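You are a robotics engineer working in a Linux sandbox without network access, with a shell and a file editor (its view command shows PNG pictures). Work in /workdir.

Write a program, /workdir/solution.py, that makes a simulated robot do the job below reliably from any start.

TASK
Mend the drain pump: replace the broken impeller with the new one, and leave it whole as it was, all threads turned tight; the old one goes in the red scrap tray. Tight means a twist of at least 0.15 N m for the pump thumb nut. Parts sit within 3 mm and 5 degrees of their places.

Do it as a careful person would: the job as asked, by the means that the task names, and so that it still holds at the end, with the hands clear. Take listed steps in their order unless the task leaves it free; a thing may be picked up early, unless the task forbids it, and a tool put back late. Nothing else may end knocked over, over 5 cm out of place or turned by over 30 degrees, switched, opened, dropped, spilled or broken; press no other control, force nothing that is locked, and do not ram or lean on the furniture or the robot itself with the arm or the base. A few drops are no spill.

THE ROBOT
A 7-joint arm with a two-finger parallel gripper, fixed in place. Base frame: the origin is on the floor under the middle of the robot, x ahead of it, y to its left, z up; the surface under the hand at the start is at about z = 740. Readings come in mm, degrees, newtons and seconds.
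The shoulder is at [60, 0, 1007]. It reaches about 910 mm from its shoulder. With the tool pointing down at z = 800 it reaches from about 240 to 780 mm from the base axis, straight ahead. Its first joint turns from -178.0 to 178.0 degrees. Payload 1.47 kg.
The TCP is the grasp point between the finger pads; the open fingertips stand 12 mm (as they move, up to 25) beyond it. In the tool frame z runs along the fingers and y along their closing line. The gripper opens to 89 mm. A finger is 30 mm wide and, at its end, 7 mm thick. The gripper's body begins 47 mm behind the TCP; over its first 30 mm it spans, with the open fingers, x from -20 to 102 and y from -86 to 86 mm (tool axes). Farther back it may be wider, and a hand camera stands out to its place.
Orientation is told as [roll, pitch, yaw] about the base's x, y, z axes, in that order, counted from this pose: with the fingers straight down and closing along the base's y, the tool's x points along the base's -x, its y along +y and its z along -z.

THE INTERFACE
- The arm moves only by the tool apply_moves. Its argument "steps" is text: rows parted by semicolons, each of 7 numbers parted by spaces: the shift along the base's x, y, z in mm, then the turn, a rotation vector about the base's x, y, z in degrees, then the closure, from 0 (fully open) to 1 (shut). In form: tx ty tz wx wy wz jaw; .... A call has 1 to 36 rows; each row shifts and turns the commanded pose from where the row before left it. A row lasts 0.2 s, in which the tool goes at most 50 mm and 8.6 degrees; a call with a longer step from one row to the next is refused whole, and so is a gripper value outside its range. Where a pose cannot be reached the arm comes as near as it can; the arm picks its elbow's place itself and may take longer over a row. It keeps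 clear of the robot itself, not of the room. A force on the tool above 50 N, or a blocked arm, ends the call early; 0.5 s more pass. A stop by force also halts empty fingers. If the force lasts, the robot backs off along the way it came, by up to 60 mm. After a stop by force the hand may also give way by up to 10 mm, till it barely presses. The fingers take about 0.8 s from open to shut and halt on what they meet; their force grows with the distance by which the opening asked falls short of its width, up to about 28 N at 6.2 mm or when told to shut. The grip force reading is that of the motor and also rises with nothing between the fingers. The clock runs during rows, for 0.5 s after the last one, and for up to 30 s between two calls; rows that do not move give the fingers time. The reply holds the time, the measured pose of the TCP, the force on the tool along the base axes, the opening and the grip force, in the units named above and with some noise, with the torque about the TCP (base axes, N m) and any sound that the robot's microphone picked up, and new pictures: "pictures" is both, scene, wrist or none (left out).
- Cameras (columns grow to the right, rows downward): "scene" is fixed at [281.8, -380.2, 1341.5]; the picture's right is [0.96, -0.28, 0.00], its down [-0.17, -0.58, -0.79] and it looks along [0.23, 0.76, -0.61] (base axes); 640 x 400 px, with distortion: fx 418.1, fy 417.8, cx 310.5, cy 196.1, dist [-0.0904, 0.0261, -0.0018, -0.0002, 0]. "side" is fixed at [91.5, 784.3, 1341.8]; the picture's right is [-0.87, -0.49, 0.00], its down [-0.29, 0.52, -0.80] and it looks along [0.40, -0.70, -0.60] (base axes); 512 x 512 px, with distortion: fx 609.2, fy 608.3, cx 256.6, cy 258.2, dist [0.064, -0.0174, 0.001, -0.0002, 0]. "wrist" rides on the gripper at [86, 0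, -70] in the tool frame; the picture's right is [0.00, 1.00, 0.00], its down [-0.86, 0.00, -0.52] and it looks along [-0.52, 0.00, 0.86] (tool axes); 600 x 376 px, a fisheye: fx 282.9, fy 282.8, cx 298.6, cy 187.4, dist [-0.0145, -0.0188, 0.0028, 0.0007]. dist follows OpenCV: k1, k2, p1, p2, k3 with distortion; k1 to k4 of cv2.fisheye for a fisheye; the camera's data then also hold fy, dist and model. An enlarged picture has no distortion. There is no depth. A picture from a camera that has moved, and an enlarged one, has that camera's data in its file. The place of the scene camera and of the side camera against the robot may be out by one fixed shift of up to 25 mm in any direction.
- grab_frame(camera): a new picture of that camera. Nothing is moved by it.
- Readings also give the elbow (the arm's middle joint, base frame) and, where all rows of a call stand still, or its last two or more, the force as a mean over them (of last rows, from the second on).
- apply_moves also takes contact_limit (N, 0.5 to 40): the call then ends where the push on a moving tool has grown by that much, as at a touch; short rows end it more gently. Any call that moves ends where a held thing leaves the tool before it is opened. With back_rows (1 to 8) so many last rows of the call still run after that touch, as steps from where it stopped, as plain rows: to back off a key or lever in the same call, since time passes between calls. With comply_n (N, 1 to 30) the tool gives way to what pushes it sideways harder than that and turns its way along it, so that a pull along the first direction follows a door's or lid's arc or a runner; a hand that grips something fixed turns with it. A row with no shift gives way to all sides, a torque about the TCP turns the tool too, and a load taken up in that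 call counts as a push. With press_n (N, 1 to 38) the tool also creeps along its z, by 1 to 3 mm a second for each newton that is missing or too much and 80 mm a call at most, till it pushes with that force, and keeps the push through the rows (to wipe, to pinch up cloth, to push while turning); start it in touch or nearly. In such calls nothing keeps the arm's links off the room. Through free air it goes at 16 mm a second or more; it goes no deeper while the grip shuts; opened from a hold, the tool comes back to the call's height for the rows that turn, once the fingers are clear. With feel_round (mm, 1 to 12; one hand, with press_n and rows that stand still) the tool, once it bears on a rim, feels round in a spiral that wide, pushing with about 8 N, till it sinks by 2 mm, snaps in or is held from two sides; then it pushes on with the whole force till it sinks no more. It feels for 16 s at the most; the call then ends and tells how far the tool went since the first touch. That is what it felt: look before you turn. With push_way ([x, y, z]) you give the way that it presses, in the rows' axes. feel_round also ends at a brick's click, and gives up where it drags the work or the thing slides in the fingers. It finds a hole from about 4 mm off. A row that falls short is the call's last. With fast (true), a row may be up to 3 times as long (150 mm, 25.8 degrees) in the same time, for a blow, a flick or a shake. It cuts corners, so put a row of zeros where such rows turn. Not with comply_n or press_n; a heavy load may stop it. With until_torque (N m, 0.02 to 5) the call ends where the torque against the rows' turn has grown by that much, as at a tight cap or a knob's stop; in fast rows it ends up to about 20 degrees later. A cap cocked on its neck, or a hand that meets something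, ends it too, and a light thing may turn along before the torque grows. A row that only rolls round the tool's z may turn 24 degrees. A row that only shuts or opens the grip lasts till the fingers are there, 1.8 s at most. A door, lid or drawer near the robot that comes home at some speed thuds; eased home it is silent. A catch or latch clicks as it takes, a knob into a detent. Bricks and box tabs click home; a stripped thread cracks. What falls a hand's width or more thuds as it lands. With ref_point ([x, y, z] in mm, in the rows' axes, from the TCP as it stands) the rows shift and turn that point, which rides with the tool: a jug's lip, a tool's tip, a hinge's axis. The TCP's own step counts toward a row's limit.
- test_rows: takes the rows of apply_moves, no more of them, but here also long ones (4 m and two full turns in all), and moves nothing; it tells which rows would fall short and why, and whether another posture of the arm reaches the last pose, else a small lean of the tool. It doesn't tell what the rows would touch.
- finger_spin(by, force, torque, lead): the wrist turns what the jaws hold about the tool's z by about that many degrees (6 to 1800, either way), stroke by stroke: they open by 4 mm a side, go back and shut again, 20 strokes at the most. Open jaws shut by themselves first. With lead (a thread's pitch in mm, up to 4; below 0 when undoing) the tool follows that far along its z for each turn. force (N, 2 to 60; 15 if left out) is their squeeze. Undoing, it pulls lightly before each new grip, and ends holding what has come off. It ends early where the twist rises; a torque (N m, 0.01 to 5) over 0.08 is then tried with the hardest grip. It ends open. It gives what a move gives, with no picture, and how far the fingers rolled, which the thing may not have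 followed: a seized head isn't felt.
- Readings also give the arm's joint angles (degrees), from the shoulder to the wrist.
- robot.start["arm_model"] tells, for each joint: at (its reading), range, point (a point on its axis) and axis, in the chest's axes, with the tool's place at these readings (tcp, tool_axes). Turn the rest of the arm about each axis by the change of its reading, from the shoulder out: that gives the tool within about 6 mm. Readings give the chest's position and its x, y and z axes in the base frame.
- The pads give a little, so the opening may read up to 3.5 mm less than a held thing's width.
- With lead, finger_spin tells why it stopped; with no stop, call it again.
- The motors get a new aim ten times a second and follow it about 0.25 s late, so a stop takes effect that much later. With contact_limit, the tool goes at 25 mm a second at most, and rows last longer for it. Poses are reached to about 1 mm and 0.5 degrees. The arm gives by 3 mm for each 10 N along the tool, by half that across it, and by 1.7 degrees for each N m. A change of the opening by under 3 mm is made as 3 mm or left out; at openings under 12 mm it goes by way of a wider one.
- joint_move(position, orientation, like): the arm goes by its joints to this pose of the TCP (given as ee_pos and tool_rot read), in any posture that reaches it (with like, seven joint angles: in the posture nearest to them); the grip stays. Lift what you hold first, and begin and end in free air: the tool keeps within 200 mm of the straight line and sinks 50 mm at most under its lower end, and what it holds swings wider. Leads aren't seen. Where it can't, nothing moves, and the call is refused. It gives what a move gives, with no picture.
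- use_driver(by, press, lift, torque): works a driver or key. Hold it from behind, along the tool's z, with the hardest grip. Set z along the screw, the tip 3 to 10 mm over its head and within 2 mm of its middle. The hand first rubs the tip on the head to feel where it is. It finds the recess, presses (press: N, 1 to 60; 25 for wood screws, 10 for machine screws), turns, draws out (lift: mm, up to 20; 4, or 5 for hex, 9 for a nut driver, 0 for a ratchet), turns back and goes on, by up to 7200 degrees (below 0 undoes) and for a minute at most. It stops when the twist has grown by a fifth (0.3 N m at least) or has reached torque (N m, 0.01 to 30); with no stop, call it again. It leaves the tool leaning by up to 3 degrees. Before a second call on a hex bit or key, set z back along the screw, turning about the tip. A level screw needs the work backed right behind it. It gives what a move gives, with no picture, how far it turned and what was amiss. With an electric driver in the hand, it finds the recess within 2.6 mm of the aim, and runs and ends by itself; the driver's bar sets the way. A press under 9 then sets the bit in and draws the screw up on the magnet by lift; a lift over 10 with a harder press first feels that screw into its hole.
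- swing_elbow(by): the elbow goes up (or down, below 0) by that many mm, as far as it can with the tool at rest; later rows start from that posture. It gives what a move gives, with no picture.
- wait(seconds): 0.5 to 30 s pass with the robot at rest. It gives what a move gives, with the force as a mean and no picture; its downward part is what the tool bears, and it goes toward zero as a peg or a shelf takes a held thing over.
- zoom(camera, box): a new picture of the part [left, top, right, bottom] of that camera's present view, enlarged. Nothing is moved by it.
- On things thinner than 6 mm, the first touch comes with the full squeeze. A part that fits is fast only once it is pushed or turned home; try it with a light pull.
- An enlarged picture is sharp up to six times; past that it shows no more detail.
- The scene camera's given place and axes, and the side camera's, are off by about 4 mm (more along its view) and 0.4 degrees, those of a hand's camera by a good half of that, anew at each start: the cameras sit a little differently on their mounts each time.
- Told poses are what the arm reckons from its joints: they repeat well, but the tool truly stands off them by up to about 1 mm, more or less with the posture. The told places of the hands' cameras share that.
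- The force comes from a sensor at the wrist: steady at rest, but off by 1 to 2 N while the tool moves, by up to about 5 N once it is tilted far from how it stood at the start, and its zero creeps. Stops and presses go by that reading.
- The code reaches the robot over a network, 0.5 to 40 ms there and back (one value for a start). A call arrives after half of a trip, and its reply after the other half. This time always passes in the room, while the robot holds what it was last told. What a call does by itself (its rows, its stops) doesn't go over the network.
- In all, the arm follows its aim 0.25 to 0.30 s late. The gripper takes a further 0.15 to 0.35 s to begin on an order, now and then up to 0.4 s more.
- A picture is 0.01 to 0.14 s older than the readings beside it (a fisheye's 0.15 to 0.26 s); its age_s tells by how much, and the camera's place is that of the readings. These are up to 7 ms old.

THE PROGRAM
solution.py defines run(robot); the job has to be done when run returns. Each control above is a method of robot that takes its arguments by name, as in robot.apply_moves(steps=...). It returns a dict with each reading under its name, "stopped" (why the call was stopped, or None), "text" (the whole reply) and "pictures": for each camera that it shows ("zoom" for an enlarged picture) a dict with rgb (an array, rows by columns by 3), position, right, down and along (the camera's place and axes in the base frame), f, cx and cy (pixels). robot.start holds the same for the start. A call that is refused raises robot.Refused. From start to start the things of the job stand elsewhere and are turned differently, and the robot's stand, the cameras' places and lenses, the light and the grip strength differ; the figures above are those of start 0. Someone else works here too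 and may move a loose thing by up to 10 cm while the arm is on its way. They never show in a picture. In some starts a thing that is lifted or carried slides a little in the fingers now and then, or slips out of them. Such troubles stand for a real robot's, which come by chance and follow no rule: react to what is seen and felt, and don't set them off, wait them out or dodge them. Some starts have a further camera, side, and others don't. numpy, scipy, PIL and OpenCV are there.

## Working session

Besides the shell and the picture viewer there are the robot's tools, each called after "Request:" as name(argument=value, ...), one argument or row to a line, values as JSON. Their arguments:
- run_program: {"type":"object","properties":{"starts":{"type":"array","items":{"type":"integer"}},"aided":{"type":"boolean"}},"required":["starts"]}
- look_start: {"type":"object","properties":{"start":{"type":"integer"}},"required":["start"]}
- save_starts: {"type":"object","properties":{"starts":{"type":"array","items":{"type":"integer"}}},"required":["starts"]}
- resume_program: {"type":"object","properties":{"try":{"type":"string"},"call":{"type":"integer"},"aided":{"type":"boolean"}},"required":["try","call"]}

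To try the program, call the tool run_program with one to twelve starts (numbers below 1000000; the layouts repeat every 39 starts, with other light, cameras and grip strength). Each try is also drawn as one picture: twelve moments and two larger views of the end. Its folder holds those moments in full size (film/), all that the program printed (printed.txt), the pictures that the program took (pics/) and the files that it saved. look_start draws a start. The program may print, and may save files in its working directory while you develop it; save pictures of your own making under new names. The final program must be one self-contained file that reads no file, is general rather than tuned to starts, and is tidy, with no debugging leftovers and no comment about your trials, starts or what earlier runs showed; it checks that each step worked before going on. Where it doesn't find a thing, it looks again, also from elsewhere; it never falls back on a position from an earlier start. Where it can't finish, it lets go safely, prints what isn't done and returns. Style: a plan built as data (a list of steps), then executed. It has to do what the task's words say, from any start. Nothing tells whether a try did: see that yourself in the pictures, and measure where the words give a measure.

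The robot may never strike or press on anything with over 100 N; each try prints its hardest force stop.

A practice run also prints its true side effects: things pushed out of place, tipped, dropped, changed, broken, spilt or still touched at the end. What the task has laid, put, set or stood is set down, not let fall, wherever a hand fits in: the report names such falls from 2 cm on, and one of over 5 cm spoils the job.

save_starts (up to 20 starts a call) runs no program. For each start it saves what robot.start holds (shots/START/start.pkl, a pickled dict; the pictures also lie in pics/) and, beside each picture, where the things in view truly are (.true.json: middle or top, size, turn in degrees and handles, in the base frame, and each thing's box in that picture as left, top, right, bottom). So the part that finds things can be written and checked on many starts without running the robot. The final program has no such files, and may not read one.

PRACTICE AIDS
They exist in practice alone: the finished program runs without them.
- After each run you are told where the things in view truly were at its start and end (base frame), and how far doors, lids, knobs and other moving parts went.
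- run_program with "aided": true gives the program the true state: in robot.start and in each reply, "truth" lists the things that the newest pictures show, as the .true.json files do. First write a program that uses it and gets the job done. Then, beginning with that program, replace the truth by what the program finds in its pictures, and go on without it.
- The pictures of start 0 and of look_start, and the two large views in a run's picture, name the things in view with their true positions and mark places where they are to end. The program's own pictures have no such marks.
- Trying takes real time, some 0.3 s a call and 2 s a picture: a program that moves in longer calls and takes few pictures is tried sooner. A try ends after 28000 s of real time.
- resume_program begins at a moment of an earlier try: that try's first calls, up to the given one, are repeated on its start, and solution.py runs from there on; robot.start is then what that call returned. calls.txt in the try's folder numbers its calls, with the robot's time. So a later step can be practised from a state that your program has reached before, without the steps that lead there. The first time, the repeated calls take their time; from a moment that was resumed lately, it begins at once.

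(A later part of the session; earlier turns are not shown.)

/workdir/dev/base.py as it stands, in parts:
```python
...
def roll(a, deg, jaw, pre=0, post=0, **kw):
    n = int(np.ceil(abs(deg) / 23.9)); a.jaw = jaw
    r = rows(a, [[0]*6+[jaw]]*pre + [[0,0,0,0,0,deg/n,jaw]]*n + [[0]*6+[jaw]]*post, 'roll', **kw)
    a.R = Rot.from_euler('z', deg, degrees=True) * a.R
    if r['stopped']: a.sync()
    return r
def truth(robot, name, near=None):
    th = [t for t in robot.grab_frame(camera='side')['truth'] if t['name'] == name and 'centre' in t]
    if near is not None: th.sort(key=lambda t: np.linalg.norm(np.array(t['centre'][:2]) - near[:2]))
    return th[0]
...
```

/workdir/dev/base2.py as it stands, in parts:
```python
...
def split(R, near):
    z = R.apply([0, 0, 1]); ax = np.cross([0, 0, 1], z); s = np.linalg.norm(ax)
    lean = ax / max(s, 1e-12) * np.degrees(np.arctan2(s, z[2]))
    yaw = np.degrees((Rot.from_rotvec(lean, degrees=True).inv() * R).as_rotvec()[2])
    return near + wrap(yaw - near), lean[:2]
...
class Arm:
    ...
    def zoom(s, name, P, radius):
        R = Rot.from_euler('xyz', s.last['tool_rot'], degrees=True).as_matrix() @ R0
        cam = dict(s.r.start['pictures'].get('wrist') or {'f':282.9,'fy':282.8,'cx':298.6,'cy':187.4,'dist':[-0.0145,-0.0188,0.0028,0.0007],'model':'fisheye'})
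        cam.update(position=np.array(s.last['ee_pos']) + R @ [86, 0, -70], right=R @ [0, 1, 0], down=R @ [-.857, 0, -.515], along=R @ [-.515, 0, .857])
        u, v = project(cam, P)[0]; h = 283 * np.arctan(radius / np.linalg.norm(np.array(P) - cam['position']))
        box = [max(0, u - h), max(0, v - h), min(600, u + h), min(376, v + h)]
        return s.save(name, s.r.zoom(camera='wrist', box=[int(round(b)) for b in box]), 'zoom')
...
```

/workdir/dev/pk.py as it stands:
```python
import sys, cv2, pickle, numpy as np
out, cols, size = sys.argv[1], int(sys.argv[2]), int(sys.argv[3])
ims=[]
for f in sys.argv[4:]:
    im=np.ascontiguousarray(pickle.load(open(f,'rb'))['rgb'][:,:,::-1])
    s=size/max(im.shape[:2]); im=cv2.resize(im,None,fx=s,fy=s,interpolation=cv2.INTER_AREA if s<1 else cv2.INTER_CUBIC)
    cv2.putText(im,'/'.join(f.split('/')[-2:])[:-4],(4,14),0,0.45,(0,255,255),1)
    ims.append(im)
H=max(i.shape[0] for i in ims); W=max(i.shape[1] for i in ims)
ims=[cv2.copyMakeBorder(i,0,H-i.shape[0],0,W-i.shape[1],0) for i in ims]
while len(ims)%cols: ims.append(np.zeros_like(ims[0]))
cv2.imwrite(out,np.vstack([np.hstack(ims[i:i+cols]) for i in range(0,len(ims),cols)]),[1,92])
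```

View /workdir/view/a.jpg

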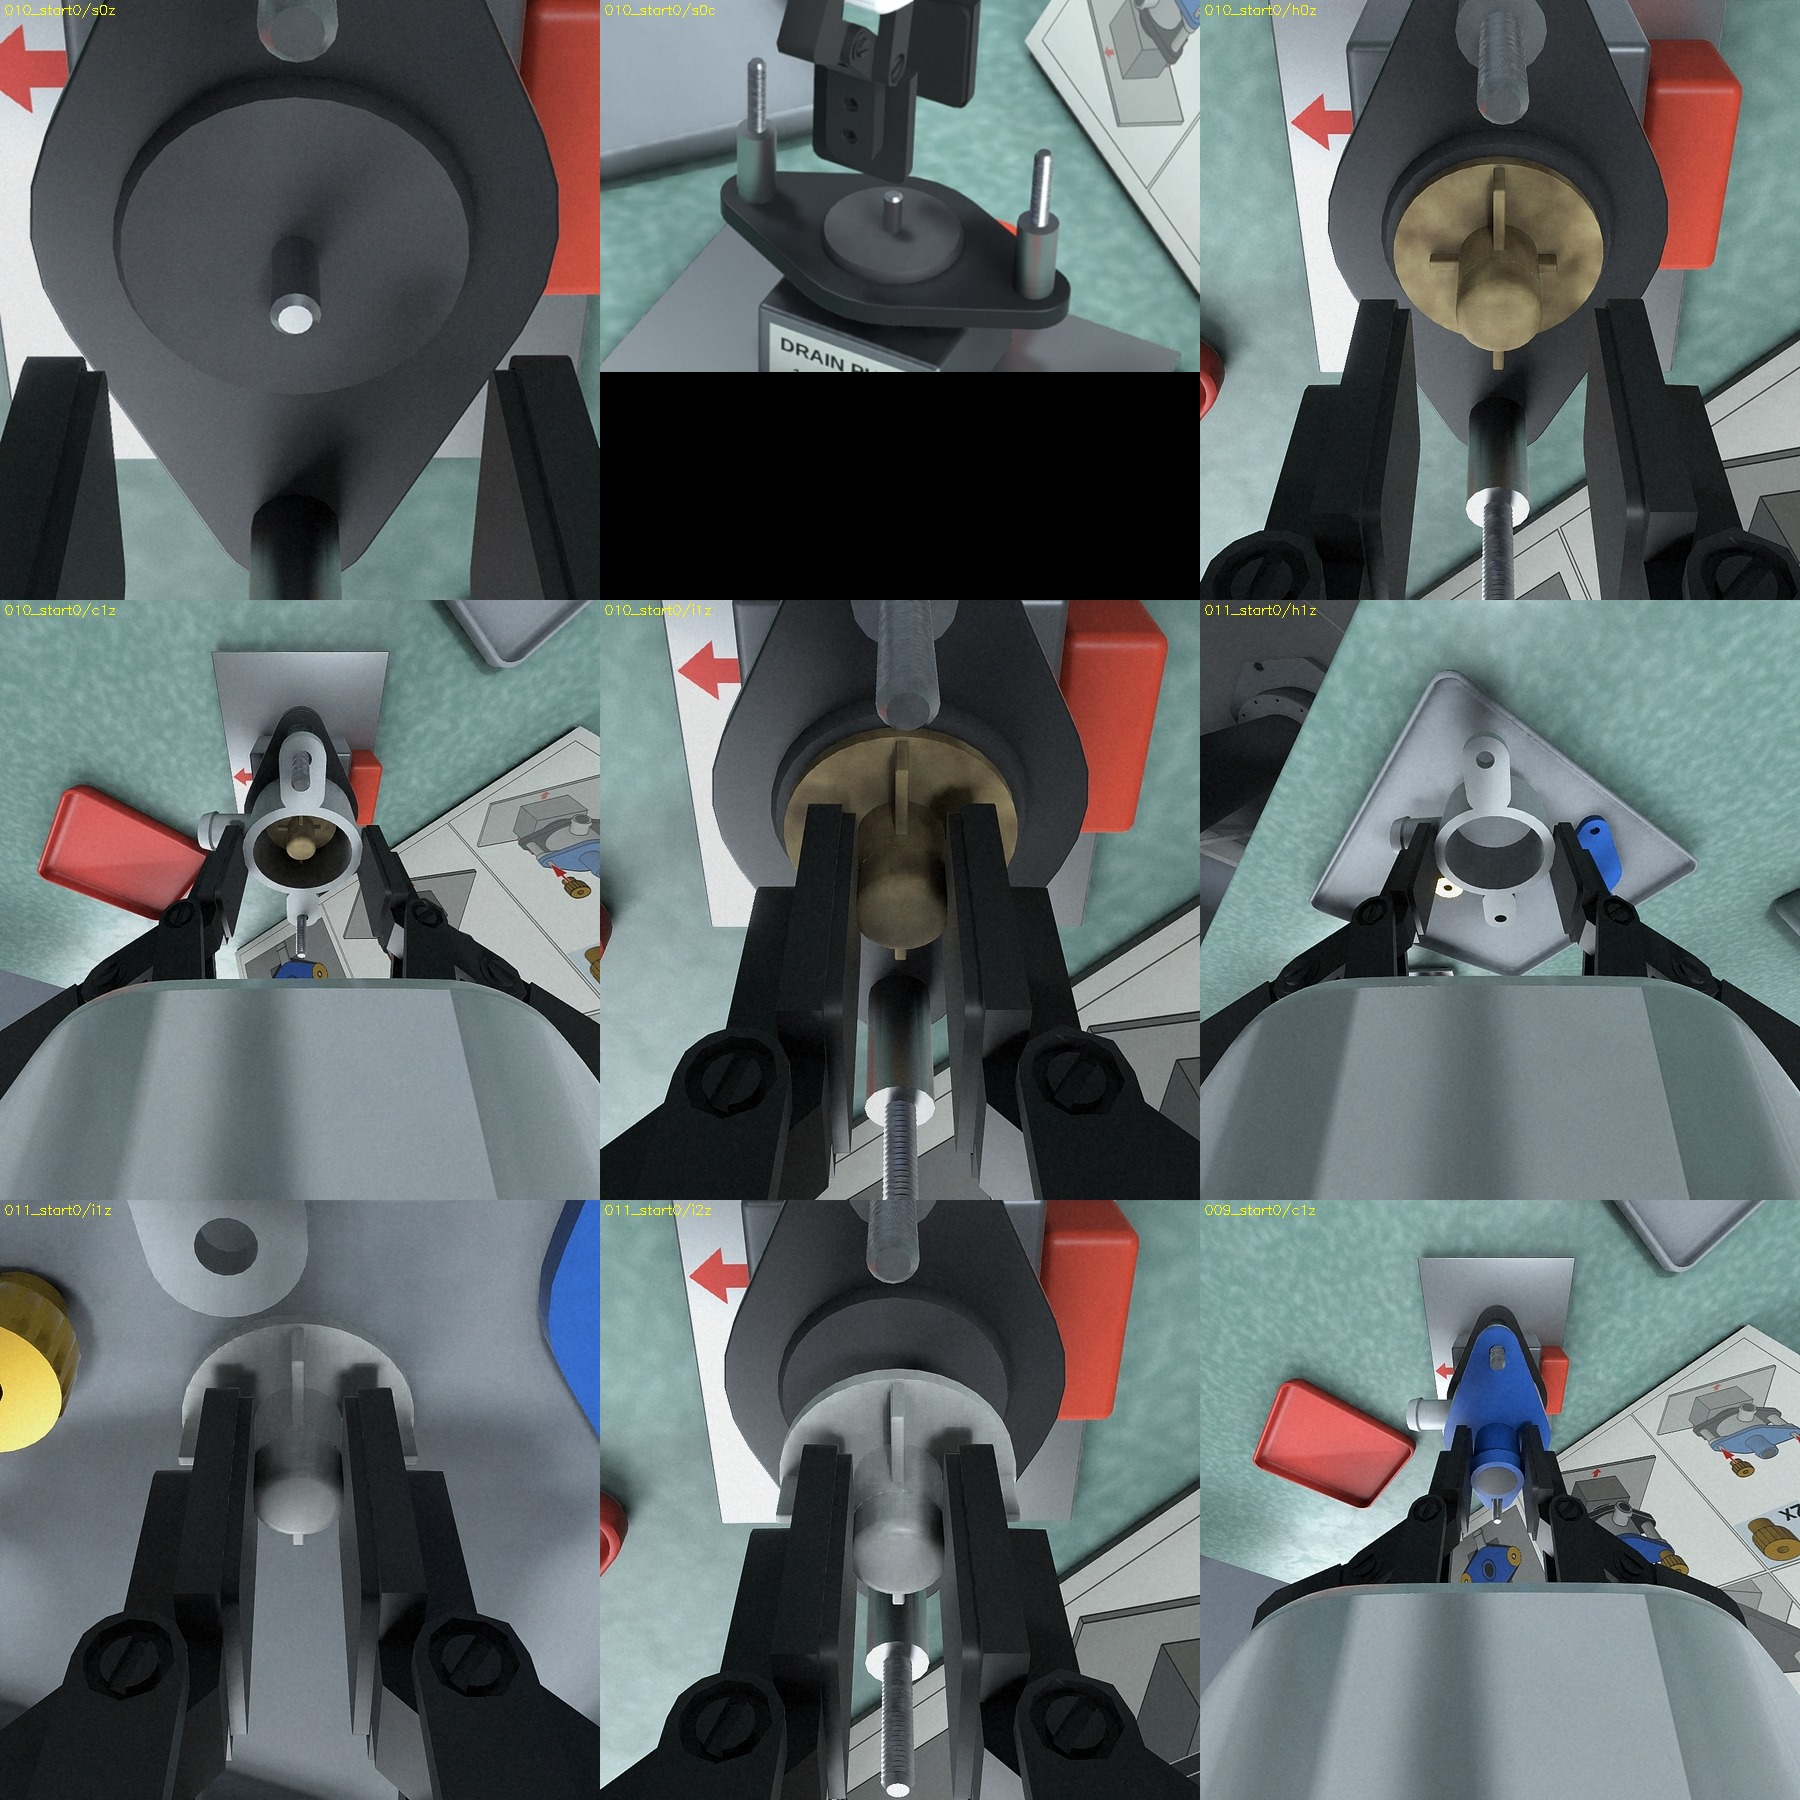

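```bash
mkdir -p /workdir/src; cd /workdir/src; cat > a_head.py <<'E'
"""Replace the drain pump's impeller.

The hand camera finds every part by fitting the edges of a simple solid model to its pictures.
Lengths are in mm, angles in degrees, forces in N and twists in N m.
"""
from dataclasses import dataclass, field

import cv2
import numpy as np
from scipy import ndimage
from scipy.spatial.transform import Rotation

TABLE_Z = 740.0


class Trouble(Exception):
    """A step could not be done."""


class Dropped(Exception):
    """The held part has left the fingers."""


# ---------------------------------------------------------------- geometry

def wrap(angle, period=360.0):
    return (angle + period / 2) % period - period / 2


def heading(angle):
    return np.array([np.cos(np.radians(angle)), np.sin(np.radians(angle)), 0.0])


def bearing(vector):
    return float(np.degrees(np.arctan2(vector[1], vector[0])))


def length(vector):
    return float(np.linalg.norm(vector))


def turn(vector):
    return Rotation.from_rotvec(vector, degrees=True).as_matrix()


def frame(position=(0, 0, 0), yaw=0.0, lean=(0, 0)):
    """A pose as a matrix: turned by yaw about z, then leant about a level axis."""
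    pose = np.eye(4)
    pose[:3, :3] = turn([lean[0], lean[1], 0]) @ turn([0, 0, yaw])
    pose[:3, 3] = position
    return pose


def yaw_and_lean(pose):
    up = pose[:3, 2]
    axis = np.array([-up[1], up[0], 0.0])
    lean = axis / max(length(axis), 1e-12) * np.degrees(np.arctan2(length(axis), up[2]))
    return bearing((turn(-lean) @ pose[:3, :3])[:, 0]), lean[:2]


def yaw_of(pose):
    return yaw_and_lean(pose)[0]


def tilt_of(pose):
    return length(yaw_and_lean(pose)[1])


def nudged(pose, change):
    """The pose shifted along and turned about its own axes."""
    step = np.eye(4)
    step[:3, :3], step[:3, 3] = turn(change[3:]), change[:3]
    return pose @ step


def moved(pose, points):
    return np.asarray(points, float) @ pose[:3, :3].T + pose[:3, 3]


def inverse(pose):
    return np.linalg.inv(pose)


E
cat > b_solids.py <<'E'
# ---------------------------------------------------------------- solid models

def outline(discs, spacing):
    """Evenly spaced points, with their normals, round the convex hull of discs (x, y, radius)."""
    angles = np.radians(np.arange(0, 360, 7.5))
    ring = np.stack([np.cos(angles), np.sin(angles)], 1)
    cloud = np.vstack([[x, y] + radius * ring for x, y, radius in discs]).astype(np.float32)
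    corners = cv2.convexHull(cloud)[:, 0].astype(float)
    sides = np.roll(corners, -1, 0) - corners
    sizes = np.linalg.norm(sides, axis=1)
    normals = np.stack([sides[:, 1], -sides[:, 0]], 1) / sizes[:, None]
    ends = np.cumsum(sizes)
    count = max(20, int(ends[-1] / spacing))
    along = (np.arange(count) + 0.5) * ends[-1] / count
    side = np.searchsorted(ends, along)
    points = corners[side] + sides[side] * (1 - (ends[side] - along) / sizes[side])[:, None]
    return points, normals[side], np.column_stack([normals, (normals * corners).sum(1)])


def at_height(points, z):
    return np.column_stack([points, np.broadcast_to(z, len(points))])


class Prism:
    """The convex hull of some discs, extruded along the z of its own pose, with round holes.

    edges names the edges that show in a picture: top, foot and sides."""

    def __init__(self, discs, low, high, holes=(), edges='top sides', spacing=2.0, pose=None):
        self.low, self.high, self.holes, self.edges = low, high, holes, edges
        self.pose = np.eye(4) if pose is None else pose
        self.rim, self.normals, walls = outline(discs, spacing)
        self.planes = np.vstack([np.insert(walls, 2, 0, 1), [0, 0, 1, high], [0, 0, -1, -low]])
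        loops = [(self.rim, self.normals, z) for z, name in ((high, 'top'), (low, 'foot')) if name in edges]
        loops += [(*outline([hole], spacing)[:2], high) for hole in holes if 'top' in edges]
        self.points = np.vstack([np.zeros((0, 3))] + [at_height(p, z) for p, _, z in loops])
        self.ways = np.vstack([np.zeros((0, 3))] + [at_height(n[:, ::-1] * [-1, 1], 0) for _, n, _ in loops])

    def edge_points(self, eye):
        """Points on the edges, and the way that each edge runs, as seen from the eye."""
        points, ways = [self.points], [self.ways]
        if 'sides' in self.edges:
            facing = ((moved(inverse(self.pose), eye)[:2] - self.rim) * self.normals).sum(1) > 0
            heights = np.arange(self.low + 1, self.high - 0.5, 2.0)
            for i in np.flatnonzero(facing != np.roll(facing, 1)):
                points.append(at_height(np.tile((self.rim[i] + self.rim[i - 1]) / 2, (len(heights), 1)), heights))
                ways.append(np.tile([0.0, 0.0, 1.0], (len(heights), 1)))
        return moved(self.pose, np.vstack(points)), np.vstack(ways) @ self.pose[:3, :3].T

    def hides(self, points, eye, margin):
        """Which of the points are hidden from the eye by this prism, grown by the margin."""
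        back = inverse(self.pose)
        points = moved(back, points)
        rays = moved(back, eye) - points
        room = self.planes[:, 3] + margin - points @ self.planes[:, :3].T
        rate = rays @ self.planes[:, :3].T
        share = room / np.where(np.abs(rate) < 1e-9, 1e-9, rate)
        enter = np.where(rate <= -1e-9, share, 0).max(1).clip(0)
        leave = np.where(rate > -1e-9, share, 1).min(1)
        hidden = enter < leave
        for x, y, radius in self.holes:
            ends = [points[:, :2] + rays[:, :2] * t[:, None] - [x, y] for t in (enter, leave)]
            hidden &= np.maximum(*[np.linalg.norm(end, axis=1) for end in ends]) > radius - margin
        return hidden


def block(x0, x1, y0, y1, low, high, corner=0.3, **more):
    discs = [(x, y, corner) for x in (x0 + corner, x1 - corner) for y in (y0 + corner, y1 - corner)]
    return Prism(discs, low, high, **more)


def rod(radius, low, high, x=0.0, y=0.0, **more):
    return Prism([(x, y, radius)], low, high, **more)


def diamond(middle, end):
    return [(0, 0, middle), (STUD_X, 0, end), (-STUD_X, 0, end)]


def placed(solids, pose):
    """Copies of the solids, carried to a pose."""
    copies = [copy(solid) for solid in solids]
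    for solid in copies:
        solid.pose = pose @ solid.pose
    return copies


E
sed -i 's/^from dataclasses import dataclass, field/from copy import copy\nfrom dataclasses import dataclass, field/' a_head.py
cat > d_vision.py <<'E'
# ---------------------------------------------------------------- pictures and model fitting

def lookup(image, pixels):
    """Bilinear samples of the image at an array of pixels with at least two leading axes."""
    flat = pixels.reshape(pixels.shape[0], -1, 2).astype(np.float32)
    values = cv2.remap(image, flat[..., 0], flat[..., 1], cv2.INTER_LINEAR)
    return values.reshape(pixels.shape[:-1] + image.shape[2:])


class View:
    """A picture of the hand camera. mount corrects the camera's told pose; screens are solids in the way."""

    def __init__(self, picture, mount, screens=()):
        self.lens, self.rgb, self.mount, self.screens = picture, picture['rgb'], mount, list(screens)
        axes = np.column_stack([picture['right'], picture['down'], picture['along']])
        self.told = frame(picture['position'])
        self.told[:3, :3] = Rotation.from_matrix(axes).as_matrix()
        smooth = cv2.GaussianBlur(self.rgb.astype(np.float32), (0, 0), 1.0)
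        level = cv2.GaussianBlur(smooth.mean(2), (0, 0), 4.0)[..., None] + 40
        self.slopes = [cv2.Sobel(smooth, cv2.CV_32F, *way) / 8 / level for way in ((1, 0), (0, 1))]

    def camera(self, change=0):
        return nudged(self.told, self.mount + change)

    def project(self, points, change=0):
        local = moved(inverse(self.camera(change)), points)
        spread, depth = np.maximum(np.hypot(local[..., 0], local[..., 1]), 1e-9), local[..., 2]
        if self.lens.get('model') == 'fisheye':
            angle = np.arctan2(spread, depth)
            scale = angle * np.polyval([*self.lens['dist'][::-1], 1], angle ** 2) / spread
        else:
            scale = 1 / np.maximum(depth, 1e-3)
        focus = [self.lens['f'], self.lens.get('fy', self.lens['f'])]
        return local[..., :2] * scale[..., None] * focus + [self.lens['cx'], self.lens['cy']]

    def shows(self, points):
        """Which points lie inside the picture and are not screened."""
        pixels, eye = self.project(points), self.camera()[:3, 3]
        seen = ((pixels > 3) & (pixels < np.array(self.rgb.shape[1::-1]) - 4)).all(-1)
        for solid in self.screens:
            seen[seen] = ~solid.hides(points[seen], eye, 0.5)
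        return seen

    def edges_of(self, solids, pose):
        """The model's visible edge points, their normals in the picture and the mm that a pixel spans there."""
        eye = moved(inverse(pose), self.camera()[:3, 3])
        found = [solid.edge_points(eye) for solid in solids]
        points, ways = (np.vstack(column) for column in zip(*found))
        owner = np.repeat(np.arange(len(solids)), [len(p) for p, _ in found])
        seen = self.shows(moved(pose, points))
        for i, solid in enumerate(solids):
            for chosen, margin in ((seen & (owner == i), -0.15), (seen & (owner != i), 0.3)):
                seen[chosen] = ~solid.hides(points[chosen], eye, margin)
        points, ways = points[seen], ways[seen]
        pixels = self.project(moved(pose, points))
        run = self.project(moved(pose, points + 0.1 * ways)) - pixels
        normals = run[:, ::-1] * [1, -1] / np.maximum(np.linalg.norm(run, axis=1), 1e-9)[:, None]
        across = np.cross(ways, points - eye)
        across /= np.linalg.norm(across, axis=1)[:, None]
        shift = self.project(moved(pose, points + across)) - pixels
        return points, normals, 1 / np.abs((shift * normals).sum(1)).clip(0.05)

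    def contrast(self, pixels, normals):
        """How clearly an edge with the given normal passes through each pixel, from 0 to 1."""
        dx, dy = (lookup(slope, pixels) for slope in self.slopes)
        nx, ny = normals[..., :1], normals[..., 1:]
        rise = np.linalg.norm(dx * nx + dy * ny, axis=-1) - np.linalg.norm(dx * ny - dy * nx, axis=-1)
        return rise.clip(0) / (rise.clip(0) + 0.02)

    def match(self, pixels, normals, grain, reach):
        """For each model edge point the best picture edge within reach: its offset in pixels and its contrast."""
        count = int(np.clip(2 * reach / np.median(grain), 4, 40))
        steps = np.linspace(-2, 2, 2 * count + 1)
        offsets = steps * (reach / grain)[:, None]
        line = pixels[:, None] + offsets[..., None] * normals[:, None]
        aside = (normals[:, ::-1] * [1.5, -1.5])[:, None]
        profile = np.mean([self.contrast(line + k * aside, normals[:, None]) for k in (-1, 0, 1)], 0)
        left, middle, right = profile[:, :-2], profile[:, 1:-1], profile[:, 2:]
        merit = np.where((middle >= left) & (middle > right), middle * np.exp(-steps[1:-1] ** 2 / 2), 0)
        rows, best = np.arange(len(pixels)), merit.argmax(1)
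        left, middle, right = left[rows, best], middle[rows, best], right[rows, best]
        between = 0.5 * (left - right) / np.minimum(left - 2 * middle + right, -1e-9)
        offset = offsets[rows, best + 1] + between.clip(-0.5, 0.5) * (offsets[:, 1] - offsets[:, 0])
        return offset, np.where(merit[rows, best] > 0, middle, 0)


@dataclass
class Fit:
    pose: np.ndarray
    score: float
    mount_change: np.ndarray


def fit(views, solids, pose, freedom, reaches=(2.5, 1.5, 1.0, 0.6, 0.4, 0.4), mount_freedom=(0,) * 6):
    """Refine a pose till the model's edges lie on the pictures' edges.

    freedom is how far the pose may be off along and about its own axes, mount_freedom the same for the camera.
    The score is the share of the visible edge points that the pictures confirm."""
    spread = np.array([*freedom, *mount_freedom], float)
    free, change, score = np.flatnonzero(spread), np.zeros(12), 0.0
    for reach in reaches:
        slopes, errors, clarity = [], [], []
        now = nudged(pose, change[:6])
        for view in views:
            points, normals, grain = view.edges_of(solids, now)
            if len(points) < 8:
                continue
            pixels = view.project(moved(now, points), change[6:])
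            offset, strength = view.match(pixels, normals, grain, reach)
            trials = [change + 0.01 * np.eye(12)[i] for i in free]
            shifts = [view.project(moved(nudged(pose, t[:6]), points), t[6:]) - pixels for t in trials]
            slopes.append(np.stack([(s * normals).sum(1) * grain / 0.01 for s in shifts], 1))
            errors.append(offset * grain)
            clarity.append(strength)
        if not errors:
            return Fit(pose, 0.0, change[6:])
        slopes, errors, clarity = np.vstack(slopes), np.concatenate(errors), np.concatenate(clarity)
        step, prior = np.zeros(len(free)), 1 / spread[free] ** 2
        for _ in range(4):
            weights = clarity / (1 + ((errors - slopes @ step) / (0.7 * reach)) ** 2) ** 2
            step = np.linalg.solve(slopes.T * weights @ slopes + np.diag(prior),
                                   slopes.T * weights @ errors - prior * change[free])
        change[free] += step
        score = float(np.mean((np.abs(errors - slopes @ step) < 0.45) * (clarity / 0.4).clip(0, 1)))
    return Fit(nudged(pose, change[:6]), score, change[6:])


def sweep(view, solids, pose, span, yaws, keep=4):
    """The poses on a grid of shifts and turns about the given one at which the picture shows most of the edges."""
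    step = max(1.0, span / 10)
    ticks = np.arange(-span, span + step / 2, step)
    shifts = at_height(np.stack(np.meshgrid(ticks, ticks), -1).reshape(-1, 2), 0) @ pose[:3, :3].T
    grid = np.stack(np.meshgrid(np.arange(view.rgb.shape[1]), np.arange(view.rgb.shape[0])), -1)
    maps, scores = None, np.zeros((len(yaws), len(shifts)))
    for i, yaw in enumerate(yaws):
        turned = pose @ frame(yaw=yaw)
        points, normals, grain = view.edges_of(solids, turned)
        if len(points) < 8:
            continue
        if maps is None:
            size = 2 * int(0.7 * step / np.median(grain)) + 3
            maps = [view.contrast(grid, heading(22.5 * k)[:2]).astype(np.float32) for k in range(8)]
            maps = [cv2.blur(cv2.dilate(m, np.ones((size, size), np.uint8)), (size, size)) for m in maps]
        bins = np.round(np.degrees(np.arctan2(normals[:, 1], normals[:, 0])) / 22.5).astype(int) % 8
        pixels = view.project(moved(turned, points)[:, None] + shifts)
        scores[i] = sum(lookup(maps[k], pixels[bins == k]).sum(0) for k in set(bins)) / len(points)
    scores = scores.reshape(len(yaws), len(ticks), len(ticks))
    peaks = np.where(scores == ndimage.maximum_filter(scores, 3), scores, 0).reshape(len(yaws), -1)
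    best = np.unravel_index(np.argsort(-peaks, axis=None)[:keep], peaks.shape)
    return [frame(shifts[k]) @ pose @ frame(yaw=yaws[i]) for i, k in zip(*best)]


E
cat > ../dev/geo.py <<'E'
import pickle, numpy as np, cv2, sys
for f in 'a_head b_solids d_vision'.split(): exec(open(f'/workdir/src/{f}.py').read())
STUD_X=50
def load(f): return pickle.load(open(f,'rb'))
def draw(view, solids, pose, im=None, scale=1.5, col=(0,255,0), reach=0.5):
    if im is None: im=cv2.resize(np.ascontiguousarray(view.rgb[:,:,::-1]),None,fx=scale,fy=scale,interpolation=cv2.INTER_CUBIC)
    pts,n,g=view.edges_of(solids,pose)
    if len(pts)<1: return im
    px=view.project(moved(pose,pts)); off,st=view.match(px,n,g,reach)
    for p,o,s,gg in zip(px,off,st,g):
        ok=abs(o*gg)<0.45 and s>0.2
        cv2.circle(im,tuple(np.round(((p+.5)*scale-.5)*16).astype(int)),18,col if ok else (255,0,255),-1,cv2.LINE_AA,4)
    return im
def sheet(ims,cols,out):
    H=max(i.shape[0] for i in ims); W=max(i.shape[1] for i in ims)
    ims=[cv2.copyMakeBorder(i,0,H-i.shape[0],0,W-i.shape[1],0) for i in ims]
    while len(ims)%cols: ims.append(np.zeros_like(ims[0]))
    cv2.imwrite(out,np.vstack([np.hstack(ims[i:i+cols]) for i in range(0,len(ims),cols)]),[1,92])
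E
cd ..; cat > dev/t1.py <<'E'
exec(open('dev/geo.py').read())
import json,time
def model(p):
    base=[block(-85,85,-55,55,0,p['bz'],spacing=4,edges='top')]
    base+=[Prism(diamond(p['fr'],p['fe']),p['fz0'],62,edges='top')]
    base+=[block(-30,30,-25,25,4,56,edges=''),block(-22,22,25,50,4,45,edges='')]
    cover=[Prism(diamond(p['cr'],p['ce']),94,100,edges='top foot'), rod(p['sr'],100,128,holes=[(0,0,p['sh'])],edges='top'),rod(12,100,125,edges='')]
    nuts=[rod(p['nr'],107,121,x=x,holes=[(x,0,p['nh'])],edges='top',spacing=1.5) for x in(-50,50)]
    h=[rod(29,62,94,edges=''),block(-10,10,-54,0,68,88,edges='')]
    return base+cover+nuts+h
P=dict(bz=4,fr=36,fe=12,fz0=56,cr=29,ce=10,sr=13,sh=9,nr=12,nh=3)
for s in (0,2,8,31):
    T=json.load(open(f'runs/015_start{s}/truth.json')); t=[t for t in T if t['name']=='pump motor'][0]
    views=[View(load(f'runs/015_start{s}/p{i}.pkl'),np.zeros(6)) for i in range(4)]
    pose=frame([*t['centre'][:2],740],t['yaw']); m=model(P)
    t0=time.time()
    r=fit(views,m,pose,(5,5,0,0,0,5),(3,2.5,2,1.5,1,.7,.5,.4),(3,3,3,.3,.3,.3))
    print(s,np.round(r.pose[:3,3],2),round(yaw_of(r.pose),2),t['centre'],t['yaw'],round(r.score,2),np.round(r.mount_change,2),round(time.time()-t0,1))
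    for v in views: v.mount=r.mount_change
    if s==0: sheet([draw(v,m,r.pose) for v in views],2,'view/a.jpg')
E
python3 dev/t1.py
```

```text
0 [522.6  232.54 740.  ] -45.7 [523.0, 233.0, 797.0] -46.0 0.68 [-0.91  3.09 -2.78  0.64  0.21  0.14] 0.3
2 [528.26 366.38 740.  ] -138.7 [527.0, 365.0, 797.0] -139.0 0.68 [-2.18  1.19 -5.26  0.35  0.02  0.05] 0.3
8 [692.33 250.13 740.  ] -109.64 [692.0, 249.0, 797.0] -110.0 0.7 [ 2.73  1.01 -0.69  0.62  0.08  0.  ] 0.3
31 [532.37 388.89 740.  ] -68.38 [532.0, 390.0, 797.0] -68.0 0.71 [-0.62  1.81 -2.69  0.46 -0.    0.01] 0.3
```

View /workdir/view/a.jpg

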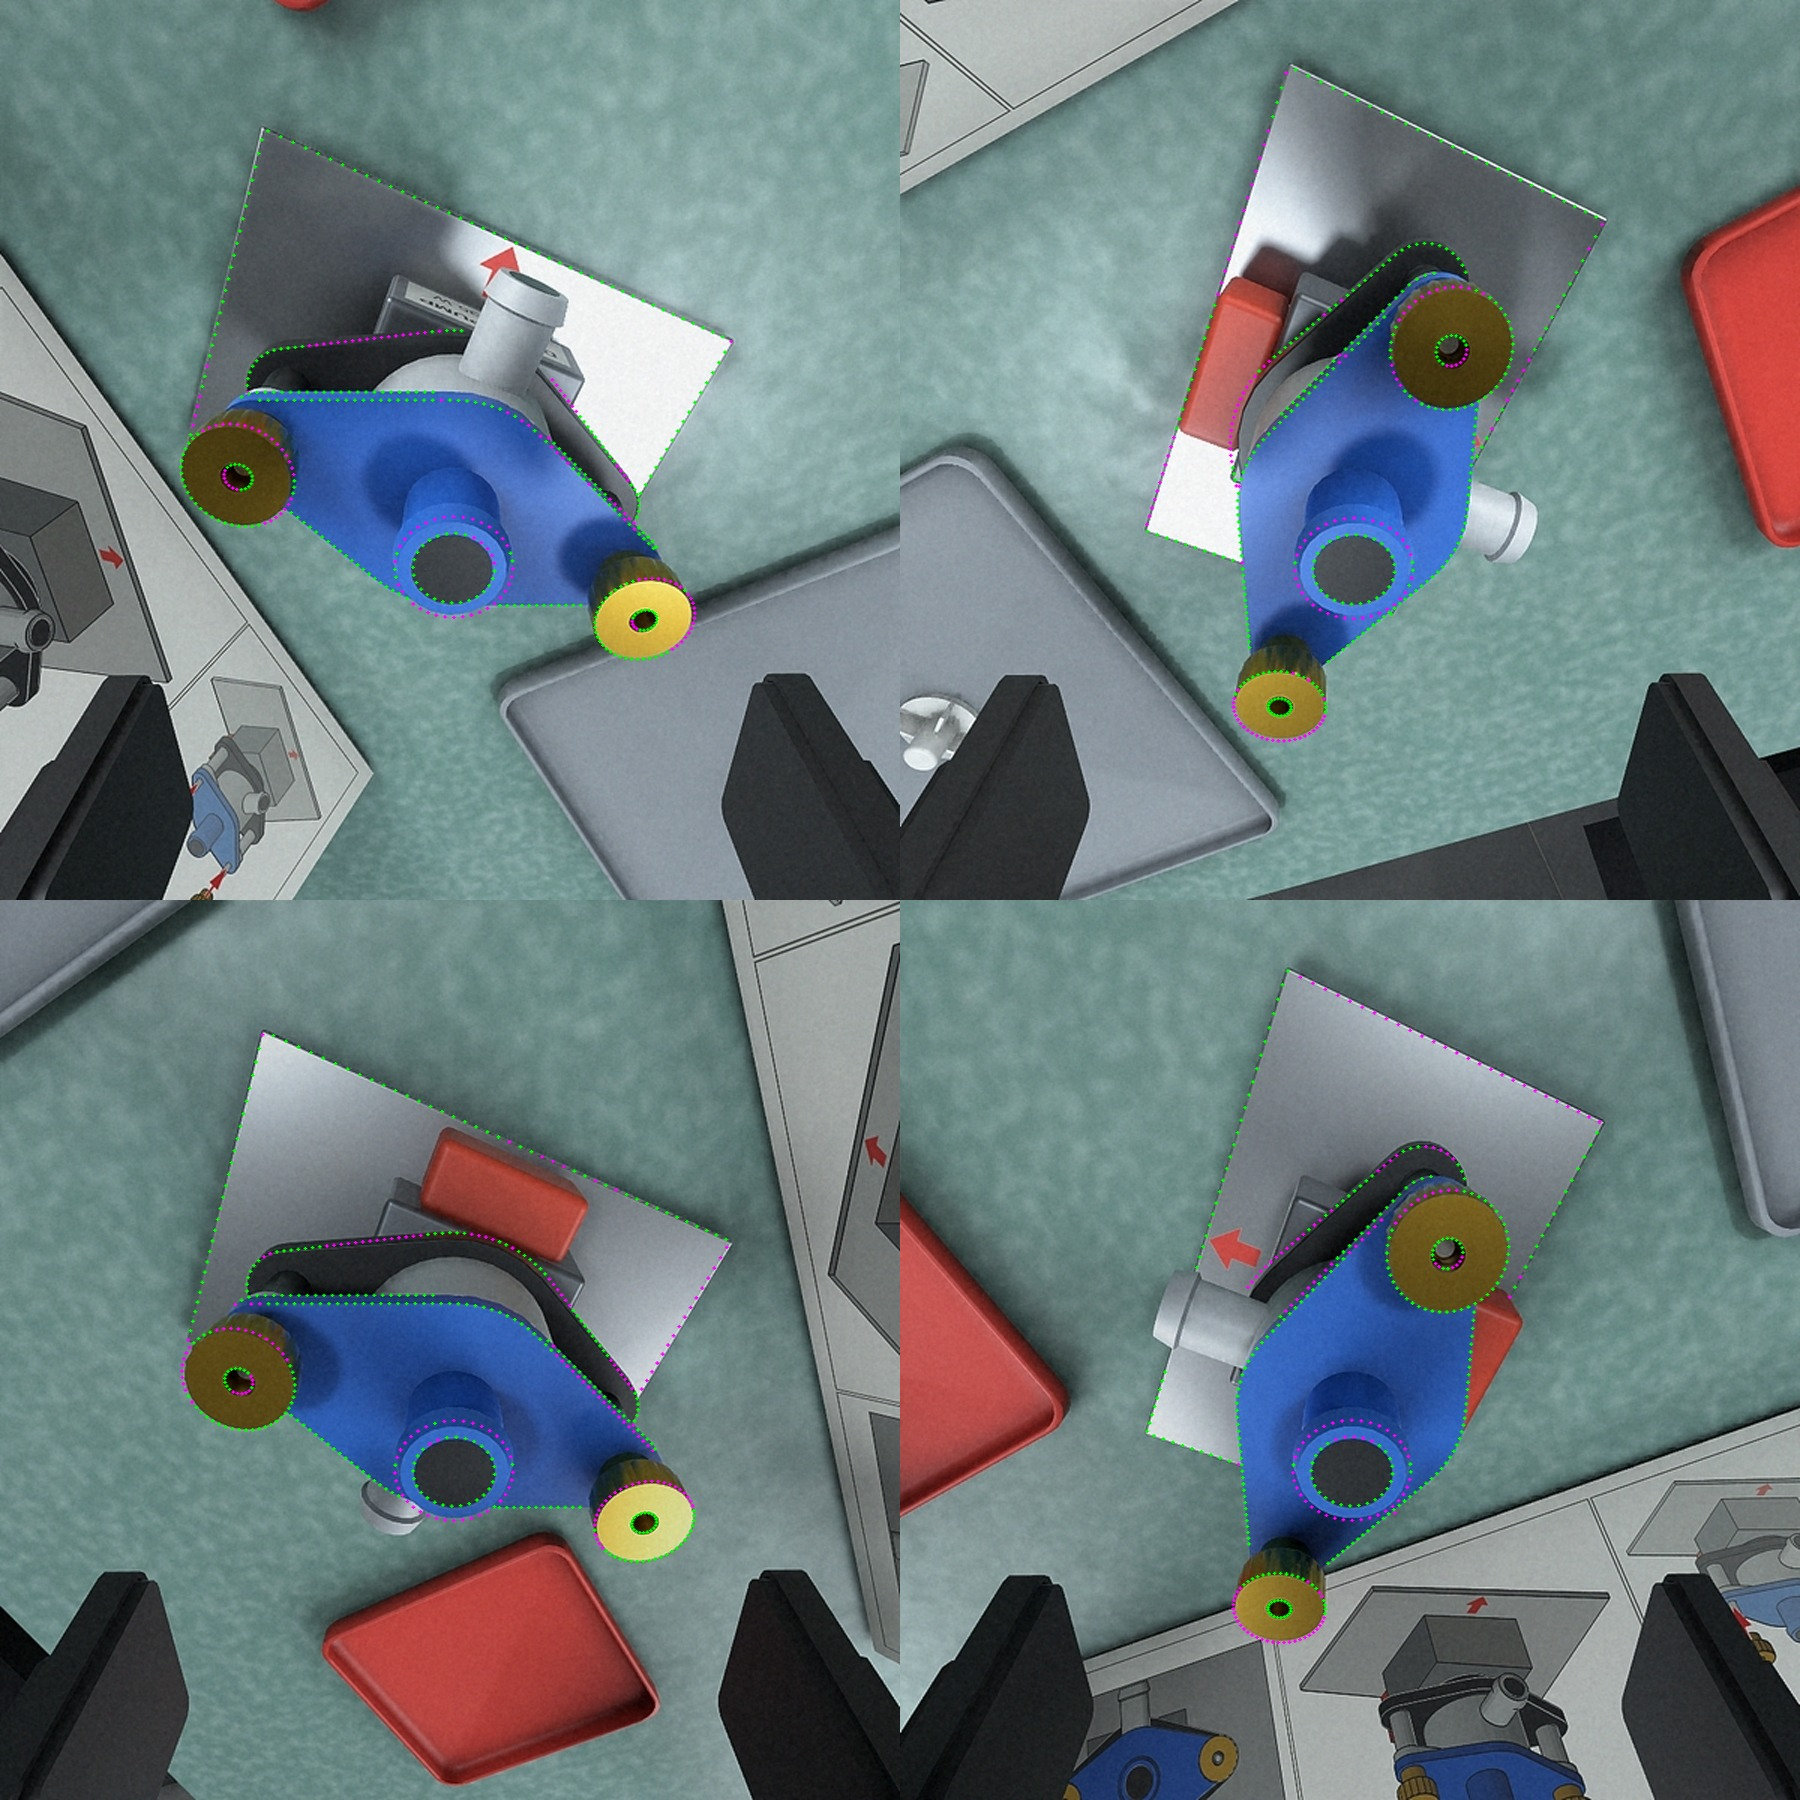

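```bash
cd /workdir; cat >> dev/geo.py <<'E'
from scipy.spatial import cKDTree
def bundle(items, P, free, mounts, reaches=(1.5,1,.7,.5,.4,.4), mount_free=(3,3,3,.3,.3,.3), shape_sd=3):
    """items: dict(views, start, model(P), pose, freedom)"""
    starts=sorted(mounts); n=len(free)+6*len(starts)+6*len(items)
    mi={s:len(free)+6*i for i,s in enumerate(starts)}; pi=lambda k: len(free)+6*len(starts)+6*k
    P0=dict(P)
    for reach in reaches:
        H=np.zeros((n,n)); g=np.zeros(n); cache={}
        for k,it in enumerate(items):
            if it['model'] not in cache: cache[it['model']]=(it['model'](P),[it['model']({**P,f:P[f]+.1}) for f in free])
            m,ms=cache[it['model']]; it['ok']=[]
            for v in it['views']:
                v.mount=mounts[it['start']]
                pts,nr,gr=v.edges_of(m,it['pose'])
                if len(pts)<8: continue
                W=moved(it['pose'],pts); px=v.project(W); off,st=v.match(px,nr,gr,reach); e=off*gr
                J=np.zeros((len(pts),n)); d=lambda q,h:((q-px)*nr).sum(1)*gr/h
                eye=moved(inverse(it['pose']),v.camera()[:3,3])
                for j,mm in enumerate(ms):
                    A=np.vstack([s.edge_points(eye)[0] for s in mm]); q=A[cKDTree(A).query(pts)[1]]
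                    J[:,j]=np.clip(d(v.project(moved(it['pose'],q)),.1),-2,2)
                for j in range(6):
                    c=np.eye(6)[j]*.01
                    J[:,mi[it['start']]+j]=d(v.project(W,c),.01); J[:,pi(k)+j]=d(v.project(moved(nudged(it['pose'],c),pts)),.01)
                w=st/(1+(e/(.7*reach))**2)**2
                H+=J.T*w@J; g+=J.T*w@e; it['ok'].append(np.mean((abs(e)<.45)*(st/.4).clip(0,1)))
        pr=np.concatenate([np.full(len(free),shape_sd)]+[mount_free]*len(starts)+[it['freedom'] for it in items]).astype(float)
        pr=1/np.maximum(pr,1e-4)**2; cur=np.zeros(n); cur[:len(free)]=[P[f]-P0[f] for f in free]
        for s in starts: cur[mi[s]:mi[s]+6]=mounts[s]*(np.array(mount_free)>0)
        x=np.linalg.solve(H+np.diag(pr),g-pr*cur)
        for j,f in enumerate(free): P[f]+=x[j]
        for s in starts: mounts[s]=mounts[s]+x[mi[s]:mi[s]+6]
        for k,it in enumerate(items): it['pose']=nudged(it['pose'],x[pi(k):pi(k)+6])
    print({f:round(float(P[f]),2) for f in free})
E
cat > dev/t1.py <<'E'
exec(open('dev/geo.py').read())
import json,time
def model(p):
    base=[block(-p['bx'],p['bx'],-p['by'],p['by'],0,p['bz'],spacing=4,edges='top')]
    base+=[Prism(diamond(p['fr'],p['fe']),p['fz0'],62,edges='top foot')]
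    base+=[block(-30,30,-25,25,4,56,edges=''),block(-22,22,25,50,4,45,edges='')]
    cover=[Prism(diamond(p['cr'],p['ce']),p['cz0'],p['cz'],edges='top foot'), rod(p['sr'],100,p['sz'],holes=[(0,0,p['sh'])],edges='top'),rod(12,100,125,edges='')]
    nuts=[rod(p['nr'],107,p['nz'],x=x,holes=[(x,0,p['nh'])],edges='top',spacing=1.5) for x in(-50,50)]
    h=[rod(29,62,94,edges=''),block(-10,10,-54,0,68,88,edges='')]
    return base+cover+nuts+h
P=dict(bx=85,by=55,bz=4,fr=36,fe=12,fz0=56,cr=29,ce=10,sr=12,sh=9,nr=12,nh=3,cz=100,cz0=94,sz=128,nz=121)
items=[];mounts={}
for s in (0,2,8,31):
    T=json.load(open(f'runs/015_start{s}/truth.json')); t=[t for t in T if t['name']=='pump motor'][0]
    views=[View(load(f'runs/015_start{s}/p{i}.pkl'),np.zeros(6)) for i in range(4)]
    pose=frame([*t['centre'][:2],740],t['yaw']); m=model(P)
    r=fit(views,m,pose,(5,5,0,0,0,5),(3,2.5,2,1.5,1,.7,.5,.4),(3,3,3,.3,.3,.3))
    mounts[s]=r.mount_change; items.append(dict(views=views,start=s,model=model,pose=r.pose,freedom=(5,5,0,0,0,5)))
for k in range(3): bundle(items,P,[k for k in P if k not in('nz',)],mounts)
for it in items: print(it['start'],np.round(it['pose'][:3,3],2),np.round(it['ok'],2),np.round(mounts[it['start']],2))
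it=items[2]
sheet([draw(v,model(P),it['pose']) for v in it['views']],2,'view/a.jpg')
E
time python3 dev/t1.py
```

```text
{'bx': 84.41, 'by': 54.38, 'bz': 6.84, 'fr': 35.25, 'fe': 11.84, 'fz0': 55.14, 'cr': 29.15, 'ce': 10.08, 'sr': 11.94, 'sh': 8.92, 'nr': 11.53, 'nh': 3.28, 'cz': 99.95, 'cz0': 94.05, 'sz': 128.12}
{'bx': 84.51, 'by': 54.36, 'bz': 6.9, 'fr': 34.34, 'fe': 11.92, 'fz0': 54.73, 'cr': 29.15, 'ce': 10.08, 'sr': 11.94, 'sh': 8.93, 'nr': 11.53, 'nh': 3.28, 'cz': 99.96, 'cz0': 94.07, 'sz': 128.12}
{'bx': 84.58, 'by': 54.36, 'bz': 6.8, 'fr': 34.2, 'fe': 11.93, 'fz0': 54.56, 'cr': 29.15, 'ce': 10.08, 'sr': 11.95, 'sh': 8.92, 'nr': 11.53, 'nh': 3.28, 'cz': 99.95, 'cz0': 94.07, 'sz': 128.12}
0 [522.74 232.42 740.  ] [0.85 0.9  0.9  0.87] [-0.66  1.32 -2.79  0.09  0.13  0.08]
2 [528.19 366.29 740.  ] [0.81 0.86 0.91 0.9 ] [-2.09 -0.06 -5.34 -0.02  0.01  0.04]
8 [692.25 249.96 740.  ] [0.9  0.93 0.89 0.91] [ 2.4  -0.42 -0.79  0.17  0.16  0.05]
31 [532.43 388.68 740.  ] [0.89 0.88 0.92 0.89] [-0.52  0.09 -2.49 -0.06 -0.03 -0.  ]
real	0m8.166s
user	0m13.784s
sys	0m0.270s
```

```bash
cd /workdir; python3 - <<'E'
import pickle,glob
for f in sorted(glob.glob('runs/0{}_start0/*.pkl'.format('[01][0139]'))):
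    p=pickle.load(open(f,'rb'))
    if 'ee_pos' not in p: continue
    if not (f.endswith('z.pkl') or f.endswith('s0c.pkl') or f.endswith('h0s.pkl')): continue
    print(f[5:],p['ee_pos'],p['tool_rot'],p['opening'],round(p['f']),[(t['name'][-7:],t['centre'],t['yaw']) for t in p.get('truth') or [] if 'centre' in t and any(k in t['name'] for k in ('motor','hous','cover','impeller'))])
E
python3 dev/pk.py view/a.jpg 4 450 runs/010_start0/{c2z,c3z,h0s,s0s,c1s}.pkl runs/009_start0/{c0z,c2z,h0z,h0c,h0s}.pkl runs/003_start0/imp_z.pkl runs/006_start0/n2s.pkl
```

```text
(no output)
```

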